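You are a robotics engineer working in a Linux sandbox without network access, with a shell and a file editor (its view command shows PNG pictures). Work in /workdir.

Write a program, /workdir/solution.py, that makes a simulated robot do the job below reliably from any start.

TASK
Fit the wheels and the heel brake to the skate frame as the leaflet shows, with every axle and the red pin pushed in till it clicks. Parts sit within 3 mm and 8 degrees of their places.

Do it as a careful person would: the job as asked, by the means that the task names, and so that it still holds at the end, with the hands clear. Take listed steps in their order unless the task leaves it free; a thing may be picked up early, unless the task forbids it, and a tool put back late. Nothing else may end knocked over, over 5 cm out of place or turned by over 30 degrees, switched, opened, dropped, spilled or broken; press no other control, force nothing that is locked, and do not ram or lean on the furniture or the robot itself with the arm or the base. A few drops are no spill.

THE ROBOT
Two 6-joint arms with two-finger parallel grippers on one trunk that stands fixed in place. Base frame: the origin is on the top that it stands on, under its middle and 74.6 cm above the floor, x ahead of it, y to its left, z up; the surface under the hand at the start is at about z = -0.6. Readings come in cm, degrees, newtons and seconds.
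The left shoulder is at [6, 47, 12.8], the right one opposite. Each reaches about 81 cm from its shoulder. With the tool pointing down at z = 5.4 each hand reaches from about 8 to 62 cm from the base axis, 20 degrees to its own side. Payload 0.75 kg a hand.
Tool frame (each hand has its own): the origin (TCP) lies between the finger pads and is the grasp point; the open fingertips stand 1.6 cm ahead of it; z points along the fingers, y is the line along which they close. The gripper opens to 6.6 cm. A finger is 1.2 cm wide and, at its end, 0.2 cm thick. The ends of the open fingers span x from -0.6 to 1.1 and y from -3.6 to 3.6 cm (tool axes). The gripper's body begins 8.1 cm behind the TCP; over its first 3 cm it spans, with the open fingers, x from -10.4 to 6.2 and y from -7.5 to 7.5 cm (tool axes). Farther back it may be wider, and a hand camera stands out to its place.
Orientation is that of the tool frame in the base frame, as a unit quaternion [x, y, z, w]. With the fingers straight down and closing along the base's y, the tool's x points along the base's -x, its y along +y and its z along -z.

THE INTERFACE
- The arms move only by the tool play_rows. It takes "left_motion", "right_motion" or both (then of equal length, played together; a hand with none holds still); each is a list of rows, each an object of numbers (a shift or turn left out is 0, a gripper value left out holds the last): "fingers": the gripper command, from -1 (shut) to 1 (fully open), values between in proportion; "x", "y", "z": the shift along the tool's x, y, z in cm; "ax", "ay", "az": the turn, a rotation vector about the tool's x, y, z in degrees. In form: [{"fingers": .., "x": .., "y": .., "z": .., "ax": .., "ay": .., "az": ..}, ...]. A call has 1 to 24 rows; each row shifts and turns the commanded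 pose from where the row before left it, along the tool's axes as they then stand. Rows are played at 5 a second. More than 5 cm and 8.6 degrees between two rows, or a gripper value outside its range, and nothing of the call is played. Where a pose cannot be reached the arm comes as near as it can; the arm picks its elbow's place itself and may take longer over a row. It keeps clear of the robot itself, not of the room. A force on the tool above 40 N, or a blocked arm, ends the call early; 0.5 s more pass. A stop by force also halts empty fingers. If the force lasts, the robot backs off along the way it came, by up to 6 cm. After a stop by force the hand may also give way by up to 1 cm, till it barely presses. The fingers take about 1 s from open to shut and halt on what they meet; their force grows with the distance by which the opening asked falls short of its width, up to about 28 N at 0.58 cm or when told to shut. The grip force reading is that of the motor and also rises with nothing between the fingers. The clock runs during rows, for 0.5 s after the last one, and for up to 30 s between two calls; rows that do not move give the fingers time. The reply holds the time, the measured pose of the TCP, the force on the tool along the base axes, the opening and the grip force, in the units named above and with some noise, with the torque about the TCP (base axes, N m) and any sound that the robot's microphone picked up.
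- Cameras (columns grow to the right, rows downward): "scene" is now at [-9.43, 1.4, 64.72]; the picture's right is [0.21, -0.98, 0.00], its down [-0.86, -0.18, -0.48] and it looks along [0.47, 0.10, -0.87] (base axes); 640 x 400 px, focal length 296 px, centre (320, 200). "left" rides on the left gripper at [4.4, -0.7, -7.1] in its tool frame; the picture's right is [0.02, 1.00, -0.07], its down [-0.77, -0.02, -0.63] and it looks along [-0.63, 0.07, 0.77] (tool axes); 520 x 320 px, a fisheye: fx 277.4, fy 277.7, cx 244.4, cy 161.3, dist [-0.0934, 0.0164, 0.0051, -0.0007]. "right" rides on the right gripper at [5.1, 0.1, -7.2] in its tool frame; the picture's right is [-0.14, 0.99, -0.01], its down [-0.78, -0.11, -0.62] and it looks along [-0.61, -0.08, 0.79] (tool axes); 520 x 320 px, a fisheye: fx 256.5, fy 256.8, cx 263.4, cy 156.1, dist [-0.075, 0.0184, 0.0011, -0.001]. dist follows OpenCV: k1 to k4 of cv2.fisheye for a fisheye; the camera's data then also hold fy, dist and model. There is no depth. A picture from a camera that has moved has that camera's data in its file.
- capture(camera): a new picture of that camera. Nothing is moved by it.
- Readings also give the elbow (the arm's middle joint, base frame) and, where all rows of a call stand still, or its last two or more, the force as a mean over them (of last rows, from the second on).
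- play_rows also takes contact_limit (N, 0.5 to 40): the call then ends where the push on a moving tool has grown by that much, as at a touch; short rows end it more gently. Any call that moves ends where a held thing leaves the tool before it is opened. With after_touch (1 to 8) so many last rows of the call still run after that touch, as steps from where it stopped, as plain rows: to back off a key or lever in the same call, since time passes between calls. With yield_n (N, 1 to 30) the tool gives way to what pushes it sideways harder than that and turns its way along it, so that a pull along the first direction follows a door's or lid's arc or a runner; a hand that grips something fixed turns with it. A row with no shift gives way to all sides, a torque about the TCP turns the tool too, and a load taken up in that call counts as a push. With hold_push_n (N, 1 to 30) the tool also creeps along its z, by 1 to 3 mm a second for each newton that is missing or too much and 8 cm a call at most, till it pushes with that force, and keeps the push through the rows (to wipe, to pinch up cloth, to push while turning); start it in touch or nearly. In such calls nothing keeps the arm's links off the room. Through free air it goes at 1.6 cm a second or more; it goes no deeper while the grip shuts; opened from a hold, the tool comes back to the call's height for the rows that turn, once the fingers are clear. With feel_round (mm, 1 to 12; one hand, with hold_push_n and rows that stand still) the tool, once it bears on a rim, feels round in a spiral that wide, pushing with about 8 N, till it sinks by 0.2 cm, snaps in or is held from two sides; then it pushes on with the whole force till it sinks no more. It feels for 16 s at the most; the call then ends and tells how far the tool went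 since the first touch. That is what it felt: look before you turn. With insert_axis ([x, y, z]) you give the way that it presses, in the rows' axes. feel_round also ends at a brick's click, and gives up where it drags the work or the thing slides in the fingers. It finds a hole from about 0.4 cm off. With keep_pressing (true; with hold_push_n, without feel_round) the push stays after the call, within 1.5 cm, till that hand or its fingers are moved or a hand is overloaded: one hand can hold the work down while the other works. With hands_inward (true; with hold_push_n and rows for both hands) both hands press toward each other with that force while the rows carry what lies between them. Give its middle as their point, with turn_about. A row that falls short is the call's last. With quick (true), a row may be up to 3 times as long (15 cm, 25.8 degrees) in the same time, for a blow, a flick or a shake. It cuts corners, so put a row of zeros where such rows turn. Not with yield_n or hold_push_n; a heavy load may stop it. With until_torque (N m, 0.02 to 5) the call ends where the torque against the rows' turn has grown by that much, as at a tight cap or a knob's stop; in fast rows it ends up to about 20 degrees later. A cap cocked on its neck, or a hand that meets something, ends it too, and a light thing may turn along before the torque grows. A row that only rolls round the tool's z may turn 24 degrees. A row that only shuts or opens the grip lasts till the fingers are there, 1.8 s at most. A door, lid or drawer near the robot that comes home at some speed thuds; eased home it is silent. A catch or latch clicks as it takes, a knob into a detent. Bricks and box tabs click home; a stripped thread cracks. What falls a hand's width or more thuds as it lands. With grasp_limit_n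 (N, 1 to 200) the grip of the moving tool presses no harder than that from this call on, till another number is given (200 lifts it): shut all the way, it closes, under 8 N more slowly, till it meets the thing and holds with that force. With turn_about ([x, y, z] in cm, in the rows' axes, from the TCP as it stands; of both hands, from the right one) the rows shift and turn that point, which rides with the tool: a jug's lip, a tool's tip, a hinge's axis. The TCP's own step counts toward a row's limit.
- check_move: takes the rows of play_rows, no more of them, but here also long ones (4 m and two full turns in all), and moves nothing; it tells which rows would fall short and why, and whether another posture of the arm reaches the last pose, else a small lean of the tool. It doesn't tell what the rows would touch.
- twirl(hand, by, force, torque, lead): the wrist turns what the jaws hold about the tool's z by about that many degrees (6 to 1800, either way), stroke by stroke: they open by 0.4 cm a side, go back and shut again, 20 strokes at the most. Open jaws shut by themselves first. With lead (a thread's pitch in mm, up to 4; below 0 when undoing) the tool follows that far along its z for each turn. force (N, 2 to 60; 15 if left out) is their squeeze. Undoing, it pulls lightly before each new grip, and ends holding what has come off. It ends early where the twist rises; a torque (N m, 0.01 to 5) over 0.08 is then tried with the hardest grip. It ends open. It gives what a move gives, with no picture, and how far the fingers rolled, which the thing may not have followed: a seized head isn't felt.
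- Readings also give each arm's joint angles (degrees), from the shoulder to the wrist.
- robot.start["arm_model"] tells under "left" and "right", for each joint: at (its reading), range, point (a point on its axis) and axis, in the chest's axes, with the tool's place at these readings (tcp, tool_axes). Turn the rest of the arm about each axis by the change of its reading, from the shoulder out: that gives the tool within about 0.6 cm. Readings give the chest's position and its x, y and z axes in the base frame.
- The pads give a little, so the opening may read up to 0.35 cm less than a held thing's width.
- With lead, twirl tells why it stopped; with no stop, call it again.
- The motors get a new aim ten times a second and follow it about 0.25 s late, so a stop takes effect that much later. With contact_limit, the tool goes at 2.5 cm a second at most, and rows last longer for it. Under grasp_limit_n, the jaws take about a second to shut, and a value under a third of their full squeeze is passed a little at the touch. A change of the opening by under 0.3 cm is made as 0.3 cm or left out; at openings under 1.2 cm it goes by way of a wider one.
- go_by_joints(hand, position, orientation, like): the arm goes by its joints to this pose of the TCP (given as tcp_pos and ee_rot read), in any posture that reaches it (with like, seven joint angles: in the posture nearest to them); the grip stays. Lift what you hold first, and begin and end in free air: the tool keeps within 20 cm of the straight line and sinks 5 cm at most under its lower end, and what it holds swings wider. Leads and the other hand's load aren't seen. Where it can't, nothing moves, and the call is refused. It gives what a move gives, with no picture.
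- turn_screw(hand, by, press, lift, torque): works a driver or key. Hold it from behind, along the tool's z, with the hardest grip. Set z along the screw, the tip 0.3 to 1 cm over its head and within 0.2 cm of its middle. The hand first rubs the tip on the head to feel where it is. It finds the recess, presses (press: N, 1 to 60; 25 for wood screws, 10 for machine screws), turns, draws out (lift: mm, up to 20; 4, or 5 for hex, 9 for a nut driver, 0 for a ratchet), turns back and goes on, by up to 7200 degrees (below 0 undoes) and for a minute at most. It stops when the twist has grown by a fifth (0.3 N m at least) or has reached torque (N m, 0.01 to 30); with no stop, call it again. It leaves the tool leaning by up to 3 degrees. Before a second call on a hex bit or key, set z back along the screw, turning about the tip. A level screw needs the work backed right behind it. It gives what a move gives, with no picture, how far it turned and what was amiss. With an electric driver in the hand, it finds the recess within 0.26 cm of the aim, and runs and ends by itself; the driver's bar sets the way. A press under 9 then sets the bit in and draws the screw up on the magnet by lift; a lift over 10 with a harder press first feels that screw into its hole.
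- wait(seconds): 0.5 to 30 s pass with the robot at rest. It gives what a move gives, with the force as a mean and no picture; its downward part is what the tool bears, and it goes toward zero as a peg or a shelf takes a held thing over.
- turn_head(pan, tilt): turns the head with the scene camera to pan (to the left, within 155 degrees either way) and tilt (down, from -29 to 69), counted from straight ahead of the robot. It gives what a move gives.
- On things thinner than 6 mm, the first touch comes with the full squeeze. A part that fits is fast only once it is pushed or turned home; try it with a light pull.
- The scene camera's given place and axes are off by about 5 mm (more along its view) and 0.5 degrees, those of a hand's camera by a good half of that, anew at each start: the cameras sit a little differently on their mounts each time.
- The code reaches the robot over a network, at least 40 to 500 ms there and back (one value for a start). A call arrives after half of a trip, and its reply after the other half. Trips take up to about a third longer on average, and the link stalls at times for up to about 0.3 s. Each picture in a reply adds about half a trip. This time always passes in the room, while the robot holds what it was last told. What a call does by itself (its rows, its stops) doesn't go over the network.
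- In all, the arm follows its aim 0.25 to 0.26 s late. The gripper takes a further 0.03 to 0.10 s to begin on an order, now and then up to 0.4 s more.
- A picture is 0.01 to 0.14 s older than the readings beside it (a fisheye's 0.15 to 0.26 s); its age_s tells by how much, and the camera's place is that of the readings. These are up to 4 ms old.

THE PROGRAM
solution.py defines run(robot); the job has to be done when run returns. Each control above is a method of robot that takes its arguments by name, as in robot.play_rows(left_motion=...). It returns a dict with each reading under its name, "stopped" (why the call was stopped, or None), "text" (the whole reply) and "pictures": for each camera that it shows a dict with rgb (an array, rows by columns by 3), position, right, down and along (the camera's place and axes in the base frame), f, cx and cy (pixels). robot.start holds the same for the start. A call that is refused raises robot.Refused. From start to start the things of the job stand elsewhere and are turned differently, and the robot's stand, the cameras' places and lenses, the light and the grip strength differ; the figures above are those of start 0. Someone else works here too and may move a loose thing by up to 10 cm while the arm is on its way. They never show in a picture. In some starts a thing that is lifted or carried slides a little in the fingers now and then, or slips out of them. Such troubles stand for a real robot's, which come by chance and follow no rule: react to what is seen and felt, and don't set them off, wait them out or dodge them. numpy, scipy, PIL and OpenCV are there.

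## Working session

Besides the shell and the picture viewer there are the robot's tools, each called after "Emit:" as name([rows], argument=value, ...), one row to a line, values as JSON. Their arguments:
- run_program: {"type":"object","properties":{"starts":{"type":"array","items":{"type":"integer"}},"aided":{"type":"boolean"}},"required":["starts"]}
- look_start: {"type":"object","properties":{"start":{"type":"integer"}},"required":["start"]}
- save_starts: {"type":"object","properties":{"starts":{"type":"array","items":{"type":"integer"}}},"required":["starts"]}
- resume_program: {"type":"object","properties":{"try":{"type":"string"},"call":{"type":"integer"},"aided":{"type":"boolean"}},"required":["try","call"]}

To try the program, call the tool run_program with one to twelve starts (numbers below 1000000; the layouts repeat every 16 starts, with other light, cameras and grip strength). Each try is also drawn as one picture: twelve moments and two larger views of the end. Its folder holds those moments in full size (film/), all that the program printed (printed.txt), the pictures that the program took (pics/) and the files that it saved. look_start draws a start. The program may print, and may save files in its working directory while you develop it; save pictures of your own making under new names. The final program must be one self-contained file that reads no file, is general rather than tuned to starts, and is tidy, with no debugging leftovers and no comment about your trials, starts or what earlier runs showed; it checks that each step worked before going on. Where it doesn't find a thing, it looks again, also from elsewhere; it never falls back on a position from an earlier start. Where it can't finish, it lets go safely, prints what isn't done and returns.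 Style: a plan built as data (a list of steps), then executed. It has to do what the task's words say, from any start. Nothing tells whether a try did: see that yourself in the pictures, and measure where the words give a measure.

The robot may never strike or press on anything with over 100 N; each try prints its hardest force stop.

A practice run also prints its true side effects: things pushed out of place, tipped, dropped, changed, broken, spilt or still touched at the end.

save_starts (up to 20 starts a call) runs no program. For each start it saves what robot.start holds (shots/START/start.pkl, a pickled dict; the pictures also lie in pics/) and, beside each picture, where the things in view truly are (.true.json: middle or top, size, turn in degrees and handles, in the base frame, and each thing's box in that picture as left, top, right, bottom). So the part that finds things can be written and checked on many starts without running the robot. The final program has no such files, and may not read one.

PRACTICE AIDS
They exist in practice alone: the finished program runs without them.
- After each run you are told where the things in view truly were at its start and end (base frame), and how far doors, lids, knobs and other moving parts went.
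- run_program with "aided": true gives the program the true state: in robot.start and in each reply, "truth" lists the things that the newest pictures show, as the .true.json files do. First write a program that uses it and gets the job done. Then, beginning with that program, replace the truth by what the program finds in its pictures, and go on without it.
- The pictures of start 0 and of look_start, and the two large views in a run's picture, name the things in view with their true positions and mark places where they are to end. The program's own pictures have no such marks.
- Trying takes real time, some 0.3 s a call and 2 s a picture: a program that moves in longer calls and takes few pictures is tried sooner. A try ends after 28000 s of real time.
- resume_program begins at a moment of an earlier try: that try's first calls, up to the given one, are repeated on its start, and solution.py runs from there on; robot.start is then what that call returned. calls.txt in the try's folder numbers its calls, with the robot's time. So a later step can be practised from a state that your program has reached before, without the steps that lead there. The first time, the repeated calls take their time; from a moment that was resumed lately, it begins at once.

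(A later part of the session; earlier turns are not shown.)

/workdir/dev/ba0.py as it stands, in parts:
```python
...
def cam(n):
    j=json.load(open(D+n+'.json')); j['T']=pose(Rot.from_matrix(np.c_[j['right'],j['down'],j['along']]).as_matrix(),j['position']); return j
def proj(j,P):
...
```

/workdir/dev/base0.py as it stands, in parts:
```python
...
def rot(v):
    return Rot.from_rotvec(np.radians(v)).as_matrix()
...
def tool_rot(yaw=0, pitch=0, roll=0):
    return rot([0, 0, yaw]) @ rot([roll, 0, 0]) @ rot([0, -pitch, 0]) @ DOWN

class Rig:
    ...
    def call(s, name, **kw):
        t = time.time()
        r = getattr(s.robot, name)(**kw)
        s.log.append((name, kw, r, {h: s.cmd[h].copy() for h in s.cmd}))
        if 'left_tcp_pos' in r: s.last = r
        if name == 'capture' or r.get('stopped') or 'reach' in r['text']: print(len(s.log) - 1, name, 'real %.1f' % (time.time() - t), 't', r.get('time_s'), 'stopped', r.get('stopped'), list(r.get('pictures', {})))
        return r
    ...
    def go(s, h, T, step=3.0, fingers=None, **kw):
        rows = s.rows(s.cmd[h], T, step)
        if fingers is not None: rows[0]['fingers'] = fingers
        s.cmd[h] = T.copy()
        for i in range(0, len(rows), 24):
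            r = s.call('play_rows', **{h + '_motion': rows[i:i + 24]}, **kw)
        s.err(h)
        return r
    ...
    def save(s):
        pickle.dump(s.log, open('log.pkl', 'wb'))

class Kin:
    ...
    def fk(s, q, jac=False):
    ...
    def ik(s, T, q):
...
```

```bash
mkdir -p /workdir/src; cd /workdir; cat > src/a_geom.py <<'EOF'
"""Fits the wheels and the heel brake to an inline skate's frame.

Lengths are in cm, angles in degrees, poses are 4 x 4 matrices in the base frame.
"""
import itertools

import cv2
import numpy as np
from scipy.spatial import ConvexHull, cKDTree
from scipy.spatial.transform import Rotation

# ---------------------------------------------------------------- geometry

X, Y, Z = np.eye(3)
ORIGIN = np.zeros(3)
inv = np.linalg.inv
norm = np.linalg.norm


def unit(v):
    return v / np.maximum(norm(v, axis=-1, keepdims=True), 1e-9)


def pose(rotation, position):
    result = np.eye(4)
    result[:3, :3], result[:3, 3] = rotation, position
    return result


def shift(*offset):
    return pose(np.eye(3), np.hstack(offset))


def turn(vector, about=ORIGIN):
    """The turn by a rotation vector about a point."""
    rotation = Rotation.from_rotvec(vector, degrees=True).as_matrix()
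    return pose(rotation, about - rotation @ about)


def carry(frame, points):
    return np.asarray(points) @ frame[:3, :3].T + frame[:3, 3]


def difference(goal, now):
    """The shift and the rotation vector that lead from one pose to another."""
    spin = Rotation.from_matrix(goal[:3, :3] @ now[:3, :3].T).as_rotvec(degrees=True)
    return np.r_[goal[:3, 3] - now[:3, 3], spin]


def moved(frame, step):
    """A pose after a shift and a turn about its own origin."""
    return shift(step[:3]) @ turn(step[3:], frame[:3, 3]) @ frame


def standing(position, yaw):
    return shift(position) @ turn(Z * yaw)


def heading(vector):
    return np.degrees(np.arctan2(vector[1], vector[0]))


def leeway(frame, shifts, turns):
    """Twists, one standard deviation long, along and about the axes of a pose."""
    axes, point = frame[:3, :3].T, frame[:3, 3]
    spins = axes * np.radians(np.broadcast_to(turns, 3))[:, None]
    twists = np.block([[axes * np.broadcast_to(shifts, 3)[:, None], np.zeros((3, 3))],
                       [np.cross(point, spins), spins]])
    return twists[twists.any(axis=1)]


EOF
cat > src/b_shapes.py <<'EOF'
# ---------------------------------------------------------------- shapes

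class Shape:
    """Convex solids that hide what is behind them, and sample points that show as edges.

    A sample is a point, its outward normal and the direction of its edge. On a curved
    surface that direction is zero: such a sample shows only where it is on the outline.
    """

    def __init__(self, samples=(), solids=()):
        self.samples = np.reshape(samples, (-1, 3, 3))
        self.solids = list(solids)

    def __add__(self, other):
        return Shape(np.vstack([self.samples, other.samples]), self.solids + other.solids)

    def at(self, frame):
        samples = self.samples @ frame[:3, :3].T
        samples[:, 0] += frame[:3, 3]
        back = inv(frame)
        return Shape(samples, [(planes @ back, carry(frame, middle), radius)
                               for planes, middle, radius in self.solids])

    def bulk(self):
        return Shape(solids=self.solids)

    def contains(self, points):
        inside = np.zeros(len(points), bool)
        for planes, _, _ in self.solids:
            inside |= (points @ planes[:, :3].T + planes[:, 3] < 0).all(axis=1)
        return inside

    def welded(self):
        """The shape without the seams where its solids meet."""
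        point, normal, along = self.samples.transpose(1, 0, 2)
        side = np.cross(normal, along)
        seam = np.zeros(len(point), bool)
        for sign in (-1, 1):
            seam |= self.contains(point + 0.02 * sign * side + 0.002 * normal)
        return Shape(self.samples[~seam], self.solids)

    def hides(self, points, eye):
        hidden = np.zeros(len(points), bool)
        rays = points - eye
        sight = unit(rays)
        for planes, middle, radius in self.solids:
            near = np.flatnonzero((middle - eye) @ (middle - eye) - (sight @ (middle - eye)) ** 2 < radius ** 2)
            slope = rays[near] @ planes[:, :3].T + 1e-12
            crossing = -(planes[:, :3] @ eye + planes[:, 3]) / slope
            enters = np.where(slope < 0, crossing, 0).max(axis=1, initial=0)
            leaves = np.where(slope > 0, crossing, 1).min(axis=1, initial=1)
            hidden[near] |= enters < leaves
        return hidden


def convex(points):
    points = np.asarray(points, float)
    middle = points.mean(axis=0)
    planes = np.unique(ConvexHull(points).equations.round(5) + 0.0, axis=0)
    return planes, middle, norm(points - middle, axis=1).max()


def polyhedron(points, spacing=0.15):
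    points = np.asarray(points, float)
    hull = ConvexHull(points)
    samples = []
    for face, neighbours in enumerate(hull.neighbors):
        for other in neighbours[neighbours > face]:
            one, two = hull.equations[[face, other], :3]
            if one @ two < 0.9:
                a, b = points[np.intersect1d(hull.simplices[face], hull.simplices[other])]
                count = int(norm(b - a) / spacing) + 1
                places = a + np.outer((np.arange(count) + 0.5) / count, b - a)
                samples.append(np.stack(np.broadcast_arrays(places, unit(one + two), unit(b - a)), 1))
    return Shape(np.vstack(samples), [convex(points)])


def box(xs, ys, zs):
    return polyhedron(list(itertools.product(xs, ys, zs)))


def plate(xs, outline):
    return polyhedron([(x, y, z) for x in xs for y, z in outline])


def spokes(count):
    angles = np.arange(count) * 2 * np.pi / count
    return np.c_[np.zeros(count), np.cos(angles), np.sin(angles)]


def ring(x, radius, normal, sharp=True):
    """Samples on a circle round the x axis; the normal is given as (axial, radial)."""
    out = spokes(max(24, int(radius * 40)) if sharp else 48)
    return Shape(np.stack([x * X + radius * out, unit(normal[0] * X + normal[1] * out),
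                           np.cross(X, out) * sharp], 1))


def hole(x, y, z, radius, facing):
    return ring(x, radius, (facing, 0)).at(shift(0, y, z))


def cone(x0, r0, x1, r1, rims=(True, True)):
    """A piece of a cone or cylinder along x."""
    shape = Shape(solids=[convex(np.vstack([x0 * X + r0 * spokes(20), x1 * X + r1 * spokes(20)]))])
    count = int((x1 - x0) / 0.15) + 1
    for part in (np.arange(count) + 0.5) / count:
        shape += ring(x0 + part * (x1 - x0), r0 + part * (r1 - r0), (r0 - r1, x1 - x0), False)
    for x, radius, facing in itertools.compress([(x0, r0, -1), (x1, r1, 1)], rims):
        shape += ring(x, radius, (facing, 1))
    return shape


def join(shapes):
    return sum(shapes, Shape())


UPRIGHT = turn(-90 * Y)
MIRROR_X = np.diag([-1.0, 1, 1, 1])
MIRROR_Y = np.diag([1.0, -1, 1, 1])


EOF
cat > src/d_vision.py <<'EOF'
# ---------------------------------------------------------------- pictures

class Fit:
    """A pose found in a picture, with the share and the number of its edge samples that were seen."""

    def __init__(self, frame, share=0.0, seen=0, merit=-np.inf):
        self.pose, self.share, self.seen, self.merit = frame, share, seen, merit


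class View:
    """A picture with its lens, its pose and the edges in it."""

    BINS = 12

    def __init__(self, picture):
        self.rgb = np.asarray(picture["rgb"], np.float32)
        self.size = np.array(self.rgb.shape[1::-1])
        self.focal = np.array([picture["f"], picture.get("fy", picture["f"])])
        self.centre = np.array([picture["cx"], picture["cy"]]) - 0.5
        self.fisheye = picture["dist"] if picture.get("model") == "fisheye" else None
        axes = np.c_[picture["right"], picture["down"], picture["along"]]
        self.pose = pose(Rotation.from_matrix(axes).as_matrix(), picture["position"])
        self.find_edges()

    def bend(self, angle):
        if self.fisheye is None:
            return np.tan(np.minimum(angle, 1.5))
        angle = np.minimum(angle, 1.5)
        return angle * np.polyval(np.r_[self.fisheye[::-1], 1], angle ** 2)

    def project(self, points):
        local = (points - self.pose[:3, 3]) @ self.pose[:3, :3]
        off = norm(local[..., :2], axis=-1, keepdims=True) + 1e-9
        return local[..., :2] / off * self.bend(np.arctan2(off, local[..., 2:])) * self.focal + self.centre

    def rays(self, pixels):
        flat = (np.asarray(pixels) - self.centre) / self.focal
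        table = np.linspace(0, 1.4, 600)
        angle = np.interp(norm(flat, axis=-1, keepdims=True), self.bend(table), table)
        return np.concatenate([unit(flat) * np.sin(angle), np.cos(angle)], -1) @ self.pose[:3, :3].T

    def on_level(self, pixels, height):
        rays, eye = self.rays(pixels), self.pose[:3, 3]
        return eye + rays * (height - eye[2]) / np.minimum(rays[..., 2:], -1e-3)

    def shows(self, pixels, margin=3):
        inside = ((pixels >= margin) & (pixels < self.size - 1 - margin)).all(axis=-1)
        column, row = np.clip(pixels, 0, self.size - 1).astype(int).T
        return inside & self.lit[row, column]

    def find_edges(self):
        """Edge points to a fraction of a pixel, with the direction across each."""
        smooth = cv2.GaussianBlur(self.rgb, (0, 0), 0.8)
        grey = smooth.mean(axis=2)
        tint = cv2.GaussianBlur(smooth - grey[..., None], (0, 0), 0.7)
        layers = np.dstack([grey, tint * 1.2])
        dx, dy = (cv2.Scharr(layers, -1, *order, scale=1 / 32) for order in ((1, 0), (0, 1)))
        xx, xy, yy = (np.einsum("ijk,ijk->ij", a, b) for a, b in ((dx, dx), (dx, dy), (dy, dy)))
        angle = 0.5 * np.arctan2(2 * xy, xx - yy)
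        strength = np.sqrt(0.5 * (xx + yy + np.hypot(xx - yy, 2 * xy)))
        rows, columns = np.indices(grey.shape, np.float32)
        across = np.dstack([np.cos(angle), np.sin(angle)])
        grid = np.dstack([columns, rows])
        ahead, behind = (cv2.remap(strength, grid + sign * across, None, cv2.INTER_LINEAR) for sign in (1, -1))
        self.lit = np.ones(grey.shape, bool)
        if self.fisheye is not None:
            self.lit = norm((grid - self.centre), axis=2) < 0.49 * self.size[0]
        floor = np.median(strength) * 1.8 + 0.012 * grey
        keep = (strength > ahead) & (strength >= behind) & (strength > floor) & self.lit
        _, labels, stats, _ = cv2.connectedComponentsWithStats(keep.astype(np.uint8))
        keep &= stats[labels, cv2.CC_STAT_AREA] >= 5
        offset = 0.5 * (behind - ahead)[keep] / (ahead + behind - 2 * strength)[keep]
        self.edges = grid[keep] + offset[:, None] * across[keep]
        self.angles = angle[keep]
        self.clarity = np.minimum(strength[keep] / floor[keep] / 2.5, 1)
        self.tree = cKDTree(self.keys(self.edges, self.angles))
        self.distances = None

    @staticmethod
    def keys(pixels, angles):
        return np.c_[pixels, 5 * np.cos(2 * angles), 5 * np.sin(2 * angles)]

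    def distance_maps(self):
        """For each direction, how far every pixel is from an edge that runs so."""
        if self.distances is None:
            column, row = np.clip(self.edges.round(), 0, self.size - 1).astype(int).T
            maps = []
            for angle in np.arange(self.BINS) * np.pi / self.BINS:
                alike = np.abs(np.sin(self.angles - angle)) < 0.28
                blank = np.ones(self.lit.shape, np.uint8)
                blank[row[alike], column[alike]] = 0
                far = cv2.distanceTransform(blank, cv2.DIST_L2, 3)
                far[~self.lit] = far[[0, -1]] = far[:, [0, -1]] = 4
                maps.append(np.minimum(far, 50))
            self.distances = np.array(maps)
        return self.distances

    def outline(self, shape, screen, cell=3.0):
        """The samples of a placed shape that show as edges: points and their edges' directions."""
        eye = self.pose[:3, 3]
        point, normal, along = shape.samples.transpose(1, 0, 2)
        sight = unit(point - eye)
        curved = ~along.any(axis=1)
        keep = ~curved | (np.abs((normal * sight).sum(axis=1)) < 0.066)
        point, normal, along, sight, curved = (a[keep] for a in (point, normal, along, sight, curved))
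        along = np.where(curved[:, None], np.cross(normal, sight), along)
        pixels, angles = self.trace(point, along)
        keep = np.flatnonzero(self.shows(pixels))
        keep = keep[~(shape.bulk() + screen.bulk()).hides(point[keep] + 0.03 * normal[keep], eye)]
        cells = np.c_[pixels[keep] // cell, np.round(angles[keep] * 4 / np.pi) % 4] @ [4, 4000, 1]
        keep = keep[np.unique(cells, return_index=True)[1]]
        return point[keep], along[keep]

    def trace(self, points, along):
        pixels = self.project(points)
        run = self.project(points + 0.02 * along) - pixels
        return pixels, np.arctan2(run[:, 0], -run[:, 1])

    def flow(self, points, twists):
        """How far each twist moves each point in the picture."""
        steps = twists[:, None, :3] + np.cross(twists[:, None, 3:], points)
        return (self.project(points + 0.01 * steps) - self.project(points)) / 0.01

    def search(self, points, along, twists, tries=3):
        """The few mixes of the twists that bring the outline nearest to edges, by annealed sampling."""
        random = np.random.default_rng(0)
        some = random.permutation(len(points))[:220]
        pixels, angles = self.trace(points[some], along[some])
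        flow = self.flow(points[some], twists).reshape(len(twists), -1)
        maps = self.distance_maps()
        layer = (np.round(angles * self.BINS / np.pi).astype(int) % self.BINS) * maps[0].size
        spread = flow @ flow.T / len(some)
        reach = np.sqrt(np.trace(spread))
        mixes = 1.2 * random.standard_normal((int(np.clip(150 * reach, 300, 4000)), len(twists)))
        mixes[0] = 0
        for blur in np.geomspace(np.clip(reach / 5, 1.5, 6), 1.2, 7):
            at = (mixes.astype(np.float32) @ flow.astype(np.float32) + pixels.astype(np.float32).ravel() + 0.5).astype(np.int32)
            column, row = np.clip(at[:, ::2], 0, self.size[0] - 1), np.clip(at[:, 1::2], 0, self.size[1] - 1)
            far = maps.ravel()[layer + row * self.size[0] + column] / np.float32(blur)
            merit = (1 / (1 + far * far)).mean(axis=1) - 0.002 * (mixes ** 2).sum(axis=1)
            ranked = mixes[np.argsort(-merit)[:300]]
            best = self.distinct(ranked, spread, blur, 24)
            jitter = np.linalg.cholesky(inv(2 * np.eye(len(twists)) + 2.5 * spread / blur ** 2))
            mixes = np.repeat(best, 30, axis=0)
            mixes = np.vstack([best, mixes + random.standard_normal(mixes.shape) @ jitter.T])
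        return self.distinct(best, spread, 2.5, tries)

    @staticmethod
    def distinct(ranked, spread, apart, count):
        chosen = []
        while len(ranked) and len(chosen) < count:
            chosen.append(ranked[0])
            gaps = ranked - ranked[0]
            ranked = ranked[((gaps @ spread) * gaps).sum(axis=1) > apart ** 2]
        return np.array(chosen)

    def match(self, points, along):
        """For each sample: the direction across it, the distance to its edge and how far that is trusted."""
        pixels, angles = self.trace(points, along)
        across = np.c_[np.cos(angles), np.sin(angles)]
        far, nearest = self.tree.query(self.keys(pixels, angles))
        miss = ((self.edges[nearest] - pixels) * across).sum(axis=1)
        aside = np.maximum(far ** 2 - miss ** 2, 0)
        return across, miss, self.clarity[nearest] / (1 + (aside / 7) ** 2)

    def fit(self, shape, guess, twists, screen=Shape()):
        """The pose of a shape whose edges match the picture's, within the leeway of the twists."""
        placed = shape.at(guess)
        points, along = self.outline(placed, screen)
        if len(points) < 10:
            return Fit(guess)
        middle = points.mean(axis=0)

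        def motion(mix):
            slide, spin = np.split(mix @ twists, 2)
            return shift(slide + np.cross(spin, middle)) @ turn(np.degrees(spin), middle)

        best = Fit(guess)
        for mix in self.search(points, along, twists):
            for tolerances in ((2.5, 2.0, 1.5, 1.2), (1.2, 1.0, 0.8, 0.8, 0.8)):
                start = motion(mix)
                shown, runs = self.outline(placed.at(start), screen)
                if len(shown) < 10:
                    break
                for tolerance in tolerances:
                    step = motion(mix) @ inv(start)
                    now = carry(step, shown)
                    across, miss, trust = self.match(now, runs @ step[:3, :3].T)
                    slopes = (self.flow(now, twists) * across).sum(axis=2)
                    weighted = slopes * 0.3 * trust / (1 + (miss / tolerance / 1.5) ** 2) ** 2
                    mix = mix + np.linalg.solve(weighted @ slopes.T + np.eye(len(mix)), weighted @ miss - mix)
            else:
                seen = (np.minimum(1.5 * trust, 1) * np.exp(-0.5 * (miss / 1.1) ** 2)).sum()
                merit = seen / max(len(shown), 0.8 * len(points)) - 0.002 * mix @ mix
                if merit > best.merit:
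                    best = Fit(motion(mix) @ guess, seen / len(shown), seen, merit)
        return best


EOF
cat > dev/pm.py <<'EOF'
# parametrised models for measuring
def frame_shape(p=8,H=6.66,w=1.94,wi=1.6,top=1.14,tw=1.1,vw=2.81,val=1.11,y0=14.83,zb=1.86,zf=2.2,bt=1.08,bw=4.02,b0=17.31,b1=-21.45,sx=3.05,s0=16.14,s1=-20.3,sr=0.35,sh=0.12,k0=-15.61,k1=-19.96,kz=4.54,kb=1.96,py=-17.89,pz=5.76,pm=5.2,pr=.4,pt=.2,kw=1.92):
    xs=(wi,w)
    wall=plate(xs,[(y0,zb),(y0,H-val),(-1.5*p-vw,H-val),(k0,kz),(k0,zb)])
    for y in np.array([1.5,.5,-.5,-1.5])*p:
        wall+=plate(xs,[(y+vw,H-val),(y+tw,H+top),(y-tw,H+top),(y-vw,H-val)])
    body=(wall+wall.at(MIRROR_X)+box((-wi,wi),(y0,k0),(zb,zf))).welded()+box((-kw,kw),(k0,k1),(kb,kz))
    return body+box((-bw,bw),(b0,b1),(0,bt))+join(cone(bt,sr,bt+sh,sr,(0,1)).at(shift(x,y,0)@UPRIGHT) for x in (-sx,sx) for y in (s0,s1))+(cone(kz,pr,pm,pr,(0,0))+cone(pm,pr,pz,pt,(0,1))).at(shift(0,py,0)@UPRIGHT)
def frame_full(hr=.43,**k):
    d=dict(zip(frame_shape.__code__.co_varnames,frame_shape.__defaults__)); d.update(k)
    h=join(hole(d['w'],y*d['p'],d['H'],hr,1)+hole(d['wi'],y*d['p'],d['H'],hr,-1) for y in (1.5,.5,-.5,-1.5))
    return frame_shape(**k)+h+h.at(MIRROR_X)
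def defaults(f): return dict(zip(f.__code__.co_varnames,f.__defaults__))
EOF
cat > dev/tools.py <<'EOF'
import json,pickle,glob,sys,os,time
for f in sorted(glob.glob('/workdir/src/*.py')): exec(compile(open(f).read(),f,'exec'))
exec(open('/workdir/dev/pm.py').read())
np.set_printoptions(precision=2,suppress=True,linewidth=170)
def loadpic(path):
    j=json.load(open(path[:-4]+'.json')); j['rgb']=cv2.imread(path)[...,::-1]; return j
def draw(v,items,screen=Shape(),sc=2,edges=False,label='',crop=None):
    im=cv2.resize((255*(v.rgb[...,::-1]/255)**.75).astype(np.uint8),None,fx=sc,fy=sc,interpolation=cv2.INTER_CUBIC)
    if edges:
        for p in (v.edges+.5)*sc: im[min(int(p[1]),im.shape[0]-1),min(int(p[0]),im.shape[1]-1)]=(255,255,0)
    for s in items:
        P,A=v.outline(s,screen)
        if not len(P): continue
        _,miss,tr=v.match(P,A)
        for p,m,t in zip((v.project(P)+.5)*sc,miss,tr):
            cv2.circle(im,(int(p[0]),int(p[1])),1 if sc>=2 else 0,(0,255,0) if abs(m)<1.2 and t>.3 else (0,0,255),-1)
    if crop is not None:
        c,w,h=crop; im=cv2.getRectSubPix(im,(int(w*sc),int(h*sc)),tuple(float(round(x*sc))+.5 for x in c))
    if v.fisheye is not None: im=np.ascontiguousarray(im[::-1,::-1])
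    cv2.putText(im,label,(4,14),0,.5,(0,255,255),1)
    return im
def sheet(ims,cols,out='/tmp/a.png'):
    h=max(i.shape[0] for i in ims); w=max(i.shape[1] for i in ims)
    M=np.zeros(((len(ims)+cols-1)//cols*h,cols*w,3),np.uint8)
    for k,i in enumerate(ims): M[k//cols*h:k//cols*h+i.shape[0],k%cols*w:k%cols*w+i.shape[1]]=i
    cv2.imwrite(out,M)
def measure(build,par,obs,fixed=(),its=6,sig=.3,tols=None):
    """bundle adjustment of a shape's dimensions. obs: list of [view, pose, twists, screen]"""
    names=[k for k in par if k not in fixed]; par=dict(par); p0=dict(par); mixes=[np.zeros(len(o[2])) for o in obs]
    for it in range(its):
        tol=(tols or [2,1.5,1.2,1,.8,.8,.8,.8,.8,.8])[it]
        S=build(**par); tree=cKDTree(S.samples[:,0]); D=[]
        key=lambda s:np.c_[s.samples[:,0],.3*s.samples[:,1]]
        for k in names:
            S2=build(**{**par,k:par[k]+.004}); d,i=cKDTree(key(S2)).query(key(S)); dd=(S2.samples[i,0]-S.samples[:,0])
            t=S.samples[:,2]; n=S.samples[:,1]; dd-=t*(dd*t).sum(1)[:,None]; c=~t.any(1); dd[c]=n[c]*(dd[c]*n[c]).sum(1)[:,None]
            dd/=.004; dd[norm(dd,axis=1)>4]=0; D.append(dd)
        D=np.array(D); Hs=np.eye(len(names))/sig**2; g=np.array([p0[k]-par[k] for k in names])/sig**2; keep=[]; sh=[]
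        for o,mix in zip(obs,mixes):
            v,T,tw,scr=o[:4]; P,A=v.outline(S.at(T),scr,2.0); i=tree.query(carry(inv(T),P))[1]
            ac,miss,tr=v.match(P,A); w=.3*tr/(1+(miss/tol/1.5)**2)**2; sh.append((np.minimum(1.5*tr,1)*np.exp(-.5*(miss/1.1)**2)).mean())
            Jp=((v.project(P+.01*D[:,i]@T[:3,:3].T)-v.project(P))/.01*ac).sum(2); Jx=(v.flow(P,tw)*ac).sum(2)
            Hx=inv((Jx*w)@Jx.T+np.eye(len(tw))); B=(Jp*w)@Jx.T; gx=(Jx*w)@miss-mix
            Hs+=(Jp*w)@Jp.T-B@Hx@B.T; g+=(Jp*w)@miss-B@Hx@gx; keep.append((Hx,B,gx,P.mean(0)))
        d=np.linalg.solve(Hs,g)
        for k,x in zip(names,d): par[k]+=x
        for o,mix,(Hx,B,gx,m) in zip(obs,mixes,keep):
            dx=Hx@(gx-B.T@d); mix+=dx; s,w=np.split(dx@o[2],2); o[1]=shift(s+np.cross(w,m))@turn(np.degrees(w),m)@o[1]
    sd=dict(zip(names,np.sqrt(np.diag(inv(Hs)))))
    print('share',np.mean(sh).round(3)); print(', '.join('%s=%.3f'%(k,par[k])+('(%.2f)'%sd[k] if sd.get(k,0)>.015 else '') for k in par))
    return par
EOF
cat > /tmp/t.py <<'EOF'
exec(open('/workdir/dev/tools.py').read())
M=pickle.load(open('/tmp/ba0.pkl','rb')); S=frame_full(); print(len(S.samples),len(S.solids))
F=standing([31.74,2.01,-.5],-13.55); obs=[];ims=[]
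for n in list(M)+['139_left','027_right']:
    t=time.time(); v=View(loadpic(f'/workdir/runs/004_start2/pics/{n}.png')); t1=time.time()
    tw=leeway(v.pose@shift(0,0,8),.6,3); f=v.fit(S,F,tw)
    print(n,len(v.edges),'%.2f %.2f'%(t1-t,time.time()-t1),round(f.share,2),round(f.seen),difference(F@inv(f.pose)@v.pose,F@inv(M[n])) if n in M else '')
    obs.append([v,f.pose,tw,Shape()])
par=measure(frame_full,{**defaults(frame_shape),'hr':.43},obs,fixed=['p'])
S=frame_full(**par)
sheet([draw(o[0],[S.at(o[1])],edges=True,sc=1.8) for o in [obs[i] for i in (1,4,6,8)]],2)
EOF
python3 /tmp/t.py
```

```text
4518 19
127_left 10073 0.07 0.16 0.67 625 [-0.56 -0.15 -0.56 -0.15 -2.68  0.99]
133_left 9352 0.05 0.16 0.67 735 [-0.02  0.27  0.   -0.52  0.06 -0.34]
145_left 9454 0.04 0.14 0.71 549 [ 0.33  0.09  0.16  0.7   1.38 -0.06]
051_right 12481 0.04 0.16 0.58 748 [-0.34  0.08 -0.41 -0.7  -1.89 -0.12]
057_right 9317 0.04 0.12 0.78 597 [-0.09 -0.37  0.05  0.34 -0.03 -0.41]
033_right 10359 0.04 0.14 0.66 665 [-0.09 -0.05  0.04 -0.3  -0.02 -0.1 ]
039_right 12197 0.05 0.15 0.72 891 [-0.11  0.03 -0.04 -0.44 -0.13 -0.45]
045_right 12533 0.04 0.15 0.62 637 [-0.27 -0.24 -0.3  -0.15 -1.23  0.2 ]
139_left 8315 0.04 0.14 0.65 651 
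027_right 9302 0.04 0.14 0.68 633 
share 0.741
p=8.000, H=6.650(0.02), w=1.983, wi=1.578, top=1.172, tw=1.215, vw=2.882, val=1.092, y0=14.813(0.02), zb=1.946, zf=2.414(0.05), bt=1.194, bw=4.048, b0=17.299(0.02), b1=-21.359(0.02), sx=3.046, s0=16.134(0.03), s1=-20.262(0.03), sr=0.443, sh=0.062(0.02), k0=-15.618, k1=-19.928(0.02), kz=4.515(0.02), kb=1.966(0.02), py=-17.921(0.02), pz=5.830(0.04), pm=5.434(0.08), pr=0.418(0.02), pt=0.209(0.03), kw=1.969, hr=0.441
```

View /tmp/a.png

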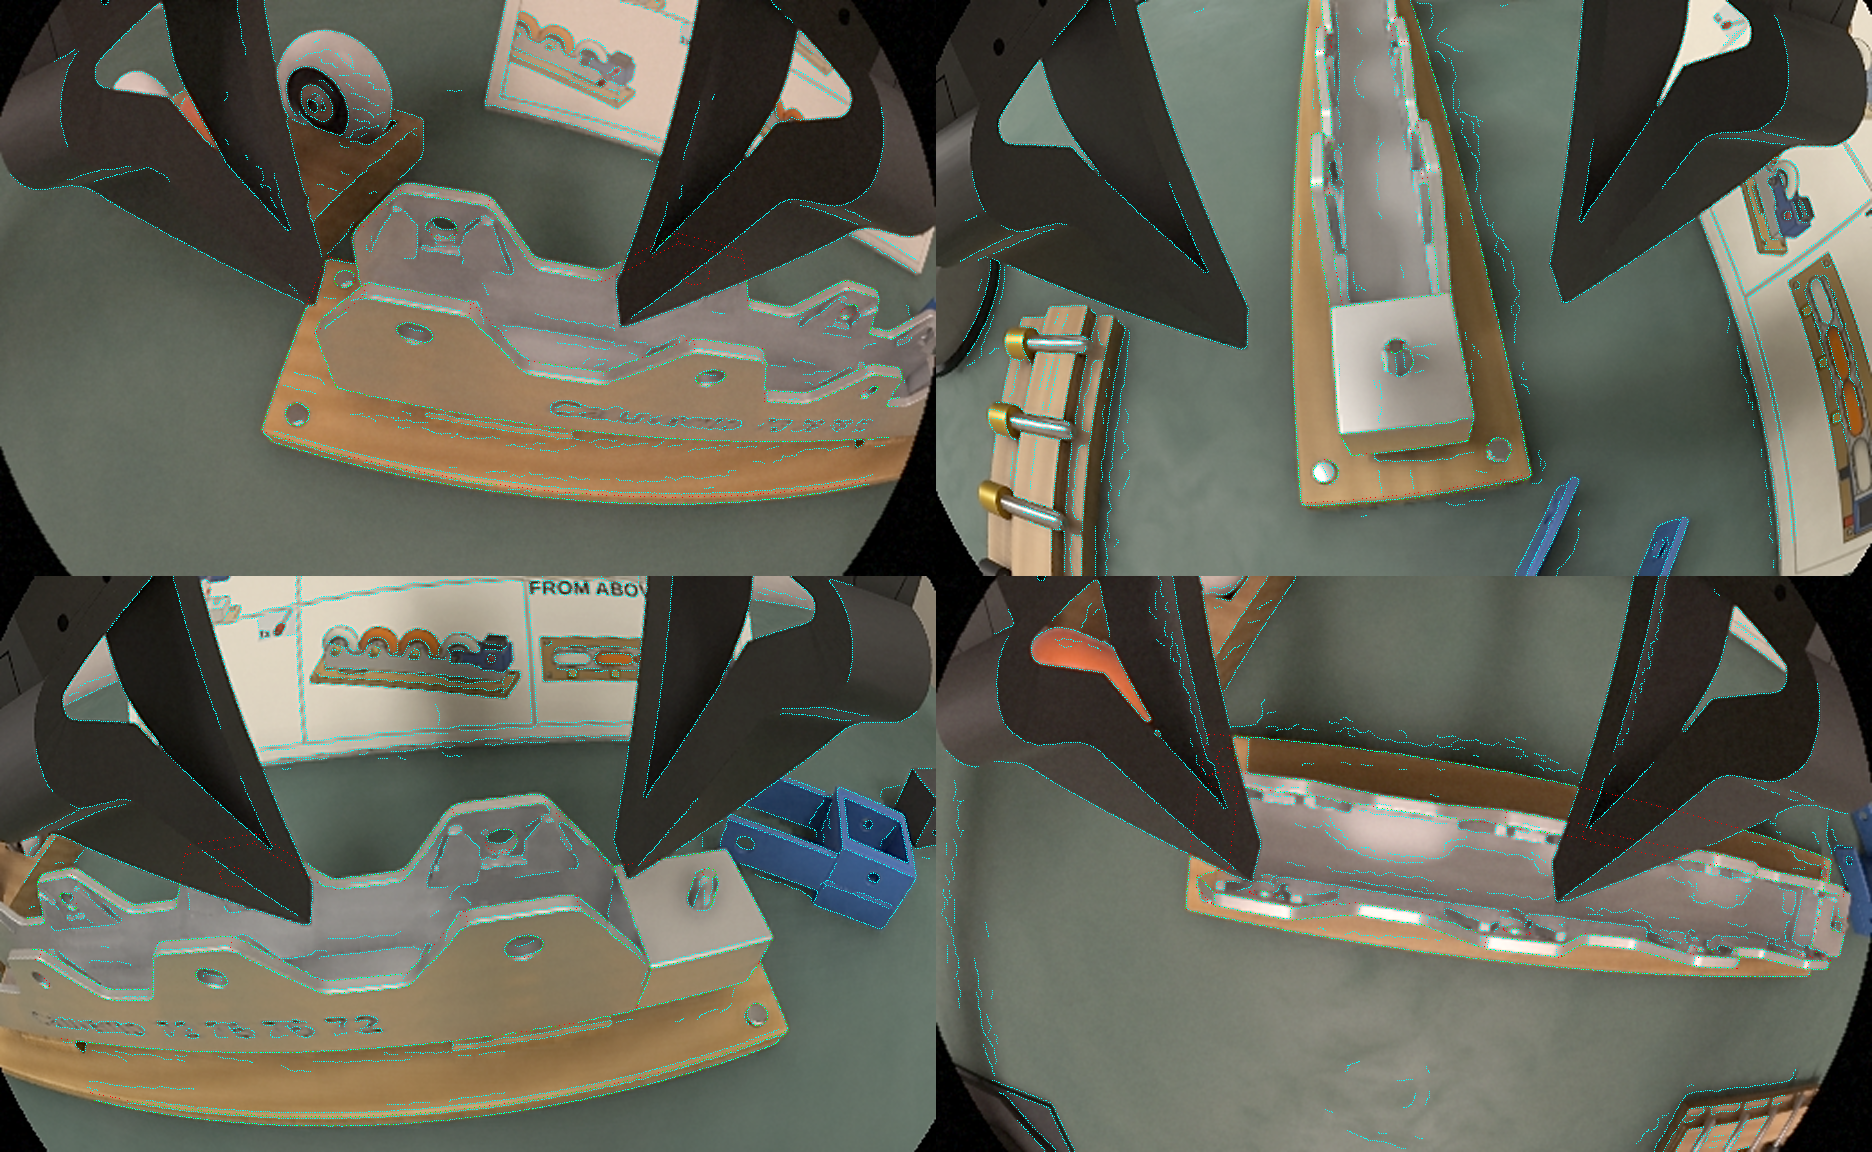

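```bash
cd /workdir; cat > /tmp/t.py <<'EOF'
import sys; sys.path.insert(0,'/workdir/dev')
from base0 import *
np.set_printoptions(precision=2,suppress=True,linewidth=190)
L=pickle.load(open('/workdir/runs/004_start2/log.pkl','rb'))
h='right';K=Kin(L[0][2],h); E=[];TT=[];DQ=[];prev=K.at
for i,e in enumerate(L[1:]):
    r=e[2]
    if h+'_tcp_pos' not in r: continue
    q=np.array(r[h+'_joint angles'])[K.idx]; qc=K.ik(e[3][h],q)
    if qc is None: continue
    T,J=K.fk(q,True); tau=J.T@np.r_[np.array(r[h+'_force'])/100,r[h+'_ft_torque']]
    if 20<i<50: print(e[0][:4],'dq',(qc-prev).round(0),'err',qc-q,'tau',-tau)
    prev=qc
    if e[0]=='wait' and i<100: E.append(qc-q);TT.append(-tau)
E=np.array(E);TT=np.array(TT)
for j in range(6): print(j,np.polyfit(E[:,j],TT[:,j],1),np.corrcoef(E[:,j],TT[:,j])[0,1].round(2),E[:,j].min().round(2),E[:,j].max().round(2))
print([l for l in L[112][2]['text'].split('\n') if 'reach' in l])
EOF
python3 /tmp/t.py
```

```text
play dq [-0. -2. -5.  1.  6.  4.] err [-0.23 -1.45  0.19  0.39 -0.05  0.08] tau [ 0.26 -1.65 -0.8   0.6   0.32  0.06]
play dq [ 15. -24.  28. -32. -27.  12.] err [ 0.13 -0.83  0.54 -0.16 -0.2   0.07] tau [-0.02 -0.05  2.18  0.02  1.58  0.06]
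play dq [  0.   4.   9.   0. -14.  -0.] err [ 0.13  0.57  0.68  0.14 -0.44 -0.03] tau [ 0.13  4.49  3.05 -0.01  0.11  0.1 ]
wait dq [0. 0. 0. 0. 0. 0.] err [ 0.13  0.57  0.68  0.14 -0.44 -0.03] tau [-0.22  4.76  3.39 -0.17  0.19  0.12]
play dq [ 0. -4. -9. -0. 14.  0.] err [ 0.13 -0.63 -0.86  0.14  0.4  -0.03] tau [ 0.24 -1.36 -0.91  0.16  0.11  0.07]
play dq [  7.   7. -10. -10.   0.   8.] err [-0.06  0.52 -0.75 -0.25  0.15 -0.02] tau [ 0.62 -0.9  -2.65  0.06 -1.52  0.06]
play dq [  0.   3.   9.  -1. -12.   2.] err [-0.06  0.53  0.41  0.13 -0.22  0.19] tau [0.01 0.85 0.82 0.07 0.16 0.04]
wait dq [-0.  0. -0.  0. -0. -0.] err [-0.06  0.53  0.3   0.13 -0.02  0.09] tau [ 0.04  1.14  0.76  0.1  -0.04  0.08]
play dq [-0. -3. -9.  1. 12. -2.] err [-0.06 -0.78 -0.86  0.35  0.36 -0.42] tau [-0.11 -1.82 -1.11 -0.21  0.1  -0.09]
play dq [ 14.  -5.  13. -26.  -3.  22.] err [ 0.   -0.9   0.39 -0.06  0.01  0.48] tau [-0.7  -0.36  1.98  0.32  1.67  0.04]
play dq [  0.   7.   9.  -3. -13.  10.] err [ 0.11  0.51  0.33  0.07 -0.44  0.27] tau [ 0.13  1.15  0.91  0.41 -0.08  0.07]
wait dq [ 0.  0. -0. -0.  0.  0.] err [ 0.11  0.31  0.32  0.17 -0.34  0.07] tau [ 0.43  1.16  0.69  0.42 -0.25  0.05]
play dq [ -0.  -7.  -9.   3.  13. -10.] err [ 0.   -0.89 -0.62  0.44  0.02 -0.52] tau [-0.26 -1.7  -0.87 -0.49  0.39 -0.07]
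play dq [ -0.  20. -31.   1.   9.  -7.] err [ 0.03  0.28 -0.63  0.43 -0.06 -0.24] tau [ 0.95 -0.9  -2.68 -0.42 -1.95 -0.03]
play dq [ -0.   5.  10.  -2. -12.   9.] err [ 0.12  0.04  0.96  0.07 -0.64  0.43] tau [-0.32  1.23  0.82  0.22  0.05  0.05]
wait dq [ 0.  0. -0. -0.  0. -0.] err [ 0.12  0.04  0.86  0.07 -0.54  0.43] tau [-0.49  1.36  0.92  0.18  0.08  0.09]
play dq [ -0.  -5. -10.   2.  12.  -9.] err [ 0.02 -1.52 -0.04  0.43 -0.15 -0.24] tau [ 0.07 -1.32 -0.82 -0.28 -0.01 -0.08]
play dq [ -24.  -26.   32.   35.   -7. -117.] err [-0.42 -0.56  0.3   0.37  0.19 -0.76] tau [-0.29 -0.11  1.99 -0.16  1.51 -0.06]
play dq [ -0.   3.   8.   0. -11.   0.] err [-0.42  0.62  0.54  0.28 -0.43 -0.56] tau [-0.12  0.82  0.97 -0.07  0.25 -0.06]
wait dq [ 0.  0. -0.  0.  0. -0.] err [-0.42  0.52  0.44  0.28 -0.23 -0.56] tau [-0.21  0.86  0.77 -0.09  0.04 -0.03]
play dq [ 0. -3. -8. -0. 11. -0.] err [-0.42 -0.58 -0.69  0.27  0.2  -0.56] tau [-0.1  -1.18 -0.93 -0.04  0.02 -0.05]
play dq [-35.  -3.  13.  36.   7.  84.] err [-0.16 -0.37 -0.   -0.25  0.07  0.55] tau [ 0.78 -0.19  1.82 -0.18  1.25  0.08]
play dq [ -0.  10.   9.   2. -15. -11.] err [-0.16  0.81  0.12 -0.33 -0.01 -0.02] tau [-0.13  0.78  0.67 -0.37 -0.17 -0.06]
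0 [0.52 0.04] 0.37 -0.73 0.25
1 [0.89 0.51] 0.38 -0.97 0.82
2 [-0.61  0.8 ] -0.17 -0.31 1.63
3 [-0.01 -0.  ] -0.02 -0.63 1.31
4 [1.31 0.06] 0.46 -1.31 0.49
5 [0.08 0.02] 0.51 -1.16 0.43
['left hand out of reach, approached as far as the arm can: row 8 (row 8: joint 5 at its end (1 is at the shoulder); short by 0.4 cm and 3.0 degrees)']
```

```bash
cd /workdir; cat > dev/e2.py <<'EOF'

def run(robot):
    g = Rig(robot); g.err = lambda h: None
    try:
        g.go('left', pose(tool_rot(), [25, 45, 25]))
        T0 = pose(tool_rot(-13, 20), [22, -8, 14])
        g.go('right', T0)
        for ax in range(3):
            for d in [.1]*6 + [-.1]*12 + [.1]*6:
                T = g.cmd['right'].copy(); T[ax, 3] += d * 1.5; g.go('right', T)
        F = pose(rot([0, 0, -13.55]), [31.74, 2.01, -.5])
        g.go('right', F @ pose(tool_rot(0, 25), [-6, -10, 14]), fingers=-1)
        g.go('right', F @ pose(tool_rot(0, 25), [-6, -10, 6]))
        for x in list(np.arange(-5, 1.1, .5)) + list(np.arange(.5, -5.1, -.5)):
            r = g.go('right', F @ pose(tool_rot(0, 25), [x, -10, 6]))
            if r['stopped']: print(r['text']); break
            g.call('wait', seconds=0.5)
            g.call('capture', camera='right')
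    finally:
        g.save()
EOF
cat dev/base0.py dev/e2.py > solution.py
```

```text
(no output)
```

Emit:
run_program(starts=[2], aided=true)

```text
start 2: the program ran to its end; ended at 150 s after 151 calls; force stops 0; side effects: none; picture: runs/005_start2/film.png
truly, at the start (base frame, cm): white wheel middle [47.8, 18.5, 3.7], turned 58.0 degrees; orange wheel middle [42.2, 22.2, 3.9], turned -122.0 degrees; orange wheel middle [52.7, 26.2, 3.9], turned 58.0 degrees; white wheel middle [47.0, 29.9, 3.7], turned 58.0 degrees; brake holder middle [29.2, -24.9, 1.4], turned -138.0 degrees; brake pad middle [27.5, -36.7, 1.4], turned -106.0 degrees; gold axle middle [12.6, -7.9, 1.5], turned -108.0 degrees; gold axle middle [11.4, -11.7, 1.5], turned -108.0 degrees; gold axle middle [10.1, -15.5, 1.5], turned -108.0 degrees; black axle middle [9.2, -19.4, 1.5], turned -108.0 degrees; red pin middle [8.0, -23.2, 1.4], turned -108.0 degrees; skate leaflet middle [51.8, -11.7, 12.8], turned -114.0 degrees; wheel rack middle [47.4, 24.2, 0.8], turned -122.0 degrees; axle rest middle [9.9, -15.4, 0.6], turned -108.0 degrees
truly, at the end (base frame, cm): white wheel middle [47.8, 18.5, 3.7], turned 58.0 degrees; orange wheel middle [42.2, 22.2, 3.9], turned -122.0 degrees; orange wheel middle [52.7, 26.2, 3.9], turned 58.0 degrees; white wheel middle [47.0, 29.9, 3.7], turned 58.0 degrees; brake holder middle [29.2, -24.9, 1.4], turned -138.0 degrees; brake pad middle [27.5, -36.7, 1.4], turned -106.0 degrees; gold axle middle [12.6, -7.9, 1.5], turned -108.0 degrees; gold axle middle [11.4, -11.7, 1.5], turned -108.0 degrees; gold axle middle [10.1, -15.5, 1.5], turned -108.0 degrees; black axle middle [9.2, -19.4, 1.5], turned -108.0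 degrees; red pin middle [8.0, -23.2, 1.4], turned -108.0 degrees; axle rest middle [9.9, -15.4, 0.6], turned -108.0 degrees; skate leaflet middle [51.8, -11.7, 12.8], turned -114.0 degrees; wheel rack middle [47.4, 24.2, 0.8], turned -122.0 degrees
79 capture real 0.6 t None stopped None ['right']
82 capture real 0.5 t None stopped None ['right']
85 capture real 0.5 t None stopped None ['right']
88 capture real 0.5 t None stopped None ['right']
91 capture real 0.5 t None stopped None ['right']
94 capture real 0.5 t None stopped None ['right']
97 capture real 0.6 t None stopped None ['right']
100 capture real 0.6 t None stopped None ['right']
103 capture real 0.5 t None stopped None ['right']
106 capture real 0.6 t None stopped None ['right']
109 capture real 0.5 t None stopped None ['right']
112 capture real 0.6 t None stopped None ['right']
115 capture real 0.6 t None stopped None ['right']
118 capture real 0.6 t None stopped None ['right']
121 capture real 0.5 t None stopped None ['right']
124 capture real 0.6 t None stopped None ['right']
127 capture real 0.6 t None stopped None ['right']
130 capture real 0.5 t None stopped None ['right']
133 capture real 0.5 t None stopped None ['right']
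136 capture real 0.5 t None stopped None ['right']
139 capture real 0.6 t None stopped None ['right']
142 capture real 0.6 t None stopped None ['right']
145 capture real 0.5 t None stopped None ['right']
148 capture real 0.5 t None stopped None ['right']
151 capture real 0.6 t None stopped None ['right']
```

```bash
cd /workdir; cat > /tmp/t.py <<'EOF'
import sys,glob; sys.path.insert(0,'/workdir/dev')
from base0 import *
np.set_printoptions(precision=2,suppress=True,linewidth=190)
L=pickle.load(open(sorted(glob.glob('/workdir/runs/*/log.pkl'))[-1],'rb'))
h='right';K=Kin(L[0][2],h)
for ax in range(3):
    S=L[3+24*ax:27+24*ax]
    print(np.array([e[2][h+'_tcp_pos'][ax]-e[3][h][ax,3] for e in S]))
for i,e in enumerate(L[75:]):
    r=e[2]
    if e[0]!='wait': continue
    q=np.array(r[h+'_joint angles'])[K.idx]; qc=K.ik(e[3][h],q)
    T,J=K.fk(q,True); tau=J.T@np.r_[np.array(r[h+'_mean force'])/100,r[h+'_ft_torque']]
    print(i+75,e[3][h][:3,3]-r[h+'_tcp_pos'],r[h+'_mean force'],'err',qc-q,'tau',-tau)
EOF
python3 /tmp/t.py
```

```text
[ 0.02 -0.13 -0.2  -0.21 -0.19 -0.24 -0.09  0.06  0.2   0.26  0.21  0.28  0.26  0.28  0.3   0.21  0.26  0.3   0.15 -0.   -0.15 -0.16 -0.26 -0.21]
[-0.14 -0.14 -0.14 -0.21 -0.14 -0.16 -0.02  0.15  0.21  0.28  0.26  0.22  0.3   0.19  0.16  0.23  0.2   0.18  0.   -0.18 -0.21 -0.18 -0.27 -0.25]
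[-0.02 -0.17 -0.1  -0.22 -0.23 -0.32 -0.13  0.03  0.17  0.32  0.47  0.48  0.5   0.54  0.52  0.53  0.56  0.49  0.33  0.21  0.05 -0.1  -0.25 -0.31]
78 [ 0.01 -0.24 -0.45] [-0.74, 0.22, 2.51] err [-0.29  0.3   0.34  0.35 -0.13 -0.8 ] tau [-0.21  1.11  0.68 -0.03 -0.05 -0.12]
81 [ 0.05 -0.24 -0.43] [-0.22, 0.58, 1.85] err [-0.25  0.31  0.33  0.38 -0.2  -0.66] tau [-0.1   0.82  0.63  0.02  0.02 -0.08]
84 [ 0.01 -0.18 -0.42] [-0.63, 0.13, 1.9] err [-0.21  0.32  0.3   0.32 -0.16 -0.74] tau [-0.14  0.83  0.49 -0.04 -0.07 -0.12]
87 [ 0.08 -0.22 -0.33] [-1.05, -1.63, 1.98] err [-0.36  0.25  0.26  0.37 -0.12 -0.81] tau [ 0.01  0.73 -0.08 -0.1  -0.42 -0.09]
90 [ 0.4  -0.3  -0.33] [-2.36, -0.63, 2.15] err [-0.72  0.28  0.21  0.31 -0.27 -0.69] tau [-0.7   0.82  0.13 -0.26 -0.28 -0.09]
93 [ 0.88 -0.44 -0.31] [-4.51, -1.15, 3.51] err [-1.37  0.34  0.12  0.16 -0.31 -0.68] tau [-1.51  1.3   0.11 -0.43 -0.46 -0.03]
96 [ 1.35 -0.57 -0.29] [-7.54, -4.85, 4.32] err [-1.92  0.39 -0.07 -0.08 -0.45 -0.67] tau [-1.92  1.33 -1.11 -0.87 -1.29 -0.08]
99 [ 1.83 -0.72 -0.28] [-9.26, -4.62, 5.07] err [-2.48  0.45 -0.17 -0.22 -0.58 -0.66] tau [-2.69  1.61 -1.03 -1.1  -1.29 -0.04]
102 [ 2.29 -0.87 -0.24] [-11.6, -5.56, 6.1] err [-3.03  0.53 -0.29 -0.45 -0.61 -0.65] tau [-3.44  1.99 -1.21 -1.4  -1.49 -0.06]
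105 [ 2.78 -1.   -0.2 ] [-13.89, -6.27, 6.96] err [-3.58  0.61 -0.43 -0.58 -0.64 -0.75] tau [-4.22  2.21 -1.48 -1.71 -1.73 -0.03]
108 [ 3.26 -1.12 -0.19] [-16.1, -7.87, 8.02] err [-4.12  0.7  -0.48 -1.01 -0.85 -0.65] tau [-4.78  2.61 -1.81 -2.01 -2.03 -0.09]
111 [ 3.73 -1.24 -0.19] [-18.88, -8.95, 9.25] err [-4.67  0.8  -0.65 -1.22 -0.97 -0.66] tau [-5.64  2.86 -2.24 -2.38 -2.47 -0.06]
114 [ 4.21 -1.37 -0.19] [-21.2, -11.86, 10.25] err [-5.22  0.91 -0.74 -1.54 -1.17 -0.76] tau [-6.02  3.14 -3.01 -2.62 -3.02 -0.06]
117 [ 3.72 -1.25 -0.19] [-18.25, -8.22, 9.41] err [-4.57  0.8  -0.55 -1.52 -0.97 -0.16] tau [-5.58  2.96 -1.95 -2.35 -2.31 -0.01]
120 [ 3.24 -1.14 -0.19] [-14.79, -6.61, 8.01] err [-3.92  0.7  -0.38 -1.51 -0.75 -0.05] tau [-4.54  2.58 -1.46 -2.01 -1.83 -0.  ]
123 [ 2.75 -1.03 -0.18] [-13.2, -6.25, 6.21] err [-3.28  0.61 -0.23 -1.48 -0.54 -0.05] tau [-4.02  1.86 -1.66 -1.83 -1.67  0.03]
126 [ 2.26 -0.92 -0.18] [-11.48, -4.14, 4.96] err [-2.63  0.53 -0.1  -1.45 -0.31  0.05] tau [-3.79  1.65 -1.03 -1.69 -1.04  0.  ]
129 [ 1.79 -0.81 -0.18] [-8.4, -3.29, 3.41] err [-2.08  0.35  0.13 -1.12 -0.18  0.04] tau [-2.72  1.11 -0.87 -1.28 -0.79 -0.01]
132 [ 1.31 -0.7  -0.17] [-5.73, 0.08, 1.9] err [-1.52  0.19  0.23 -0.88 -0.05 -0.07] tau [-2.38  0.73  0.02 -0.96 -0.03  0.04]
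135 [ 0.84 -0.59 -0.17] [-3.08, 2.36, -0.01] err [-0.97  0.14  0.32 -0.54  0.09  0.02] tau [-1.76  0.12  0.47 -0.63  0.5   0.02]
138 [ 0.36 -0.46 -0.2 ] [-1.15, 1.51, 0.38] err [-0.51  0.09  0.4  -0.09  0.14  0.01] tau [-0.83  0.31  0.53 -0.26  0.39  0.02]
141 [-0.1  -0.29 -0.25] [0.58, 1.97, 1.6] err [-0.06  0.05  0.46  0.26  0.09 -0.11] tau [-0.22  0.89  1.13  0.12  0.46  0.04]
144 [-0.32 -0.12 -0.21] [0.76, 1.1, 1.3] err [ 0.19 -0.07  0.4   0.32  0.05 -0.04] tau [0.02 0.71 0.81 0.21 0.29 0.04]
147 [-0.33 -0.08 -0.13] [1.28, 2.44, 1.13] err [ 0.25 -0.09  0.23  0.38  0.11  0.03] tau [-0.01  0.74  1.22  0.25  0.56  0.03]
150 [-0.31 -0.06 -0.14] [0.58, 1.51, 0.75] err [ 0.21 -0.09  0.24  0.45  0.07  0.  ] tau [-0.16  0.51  0.78  0.17  0.4   0.07]
```

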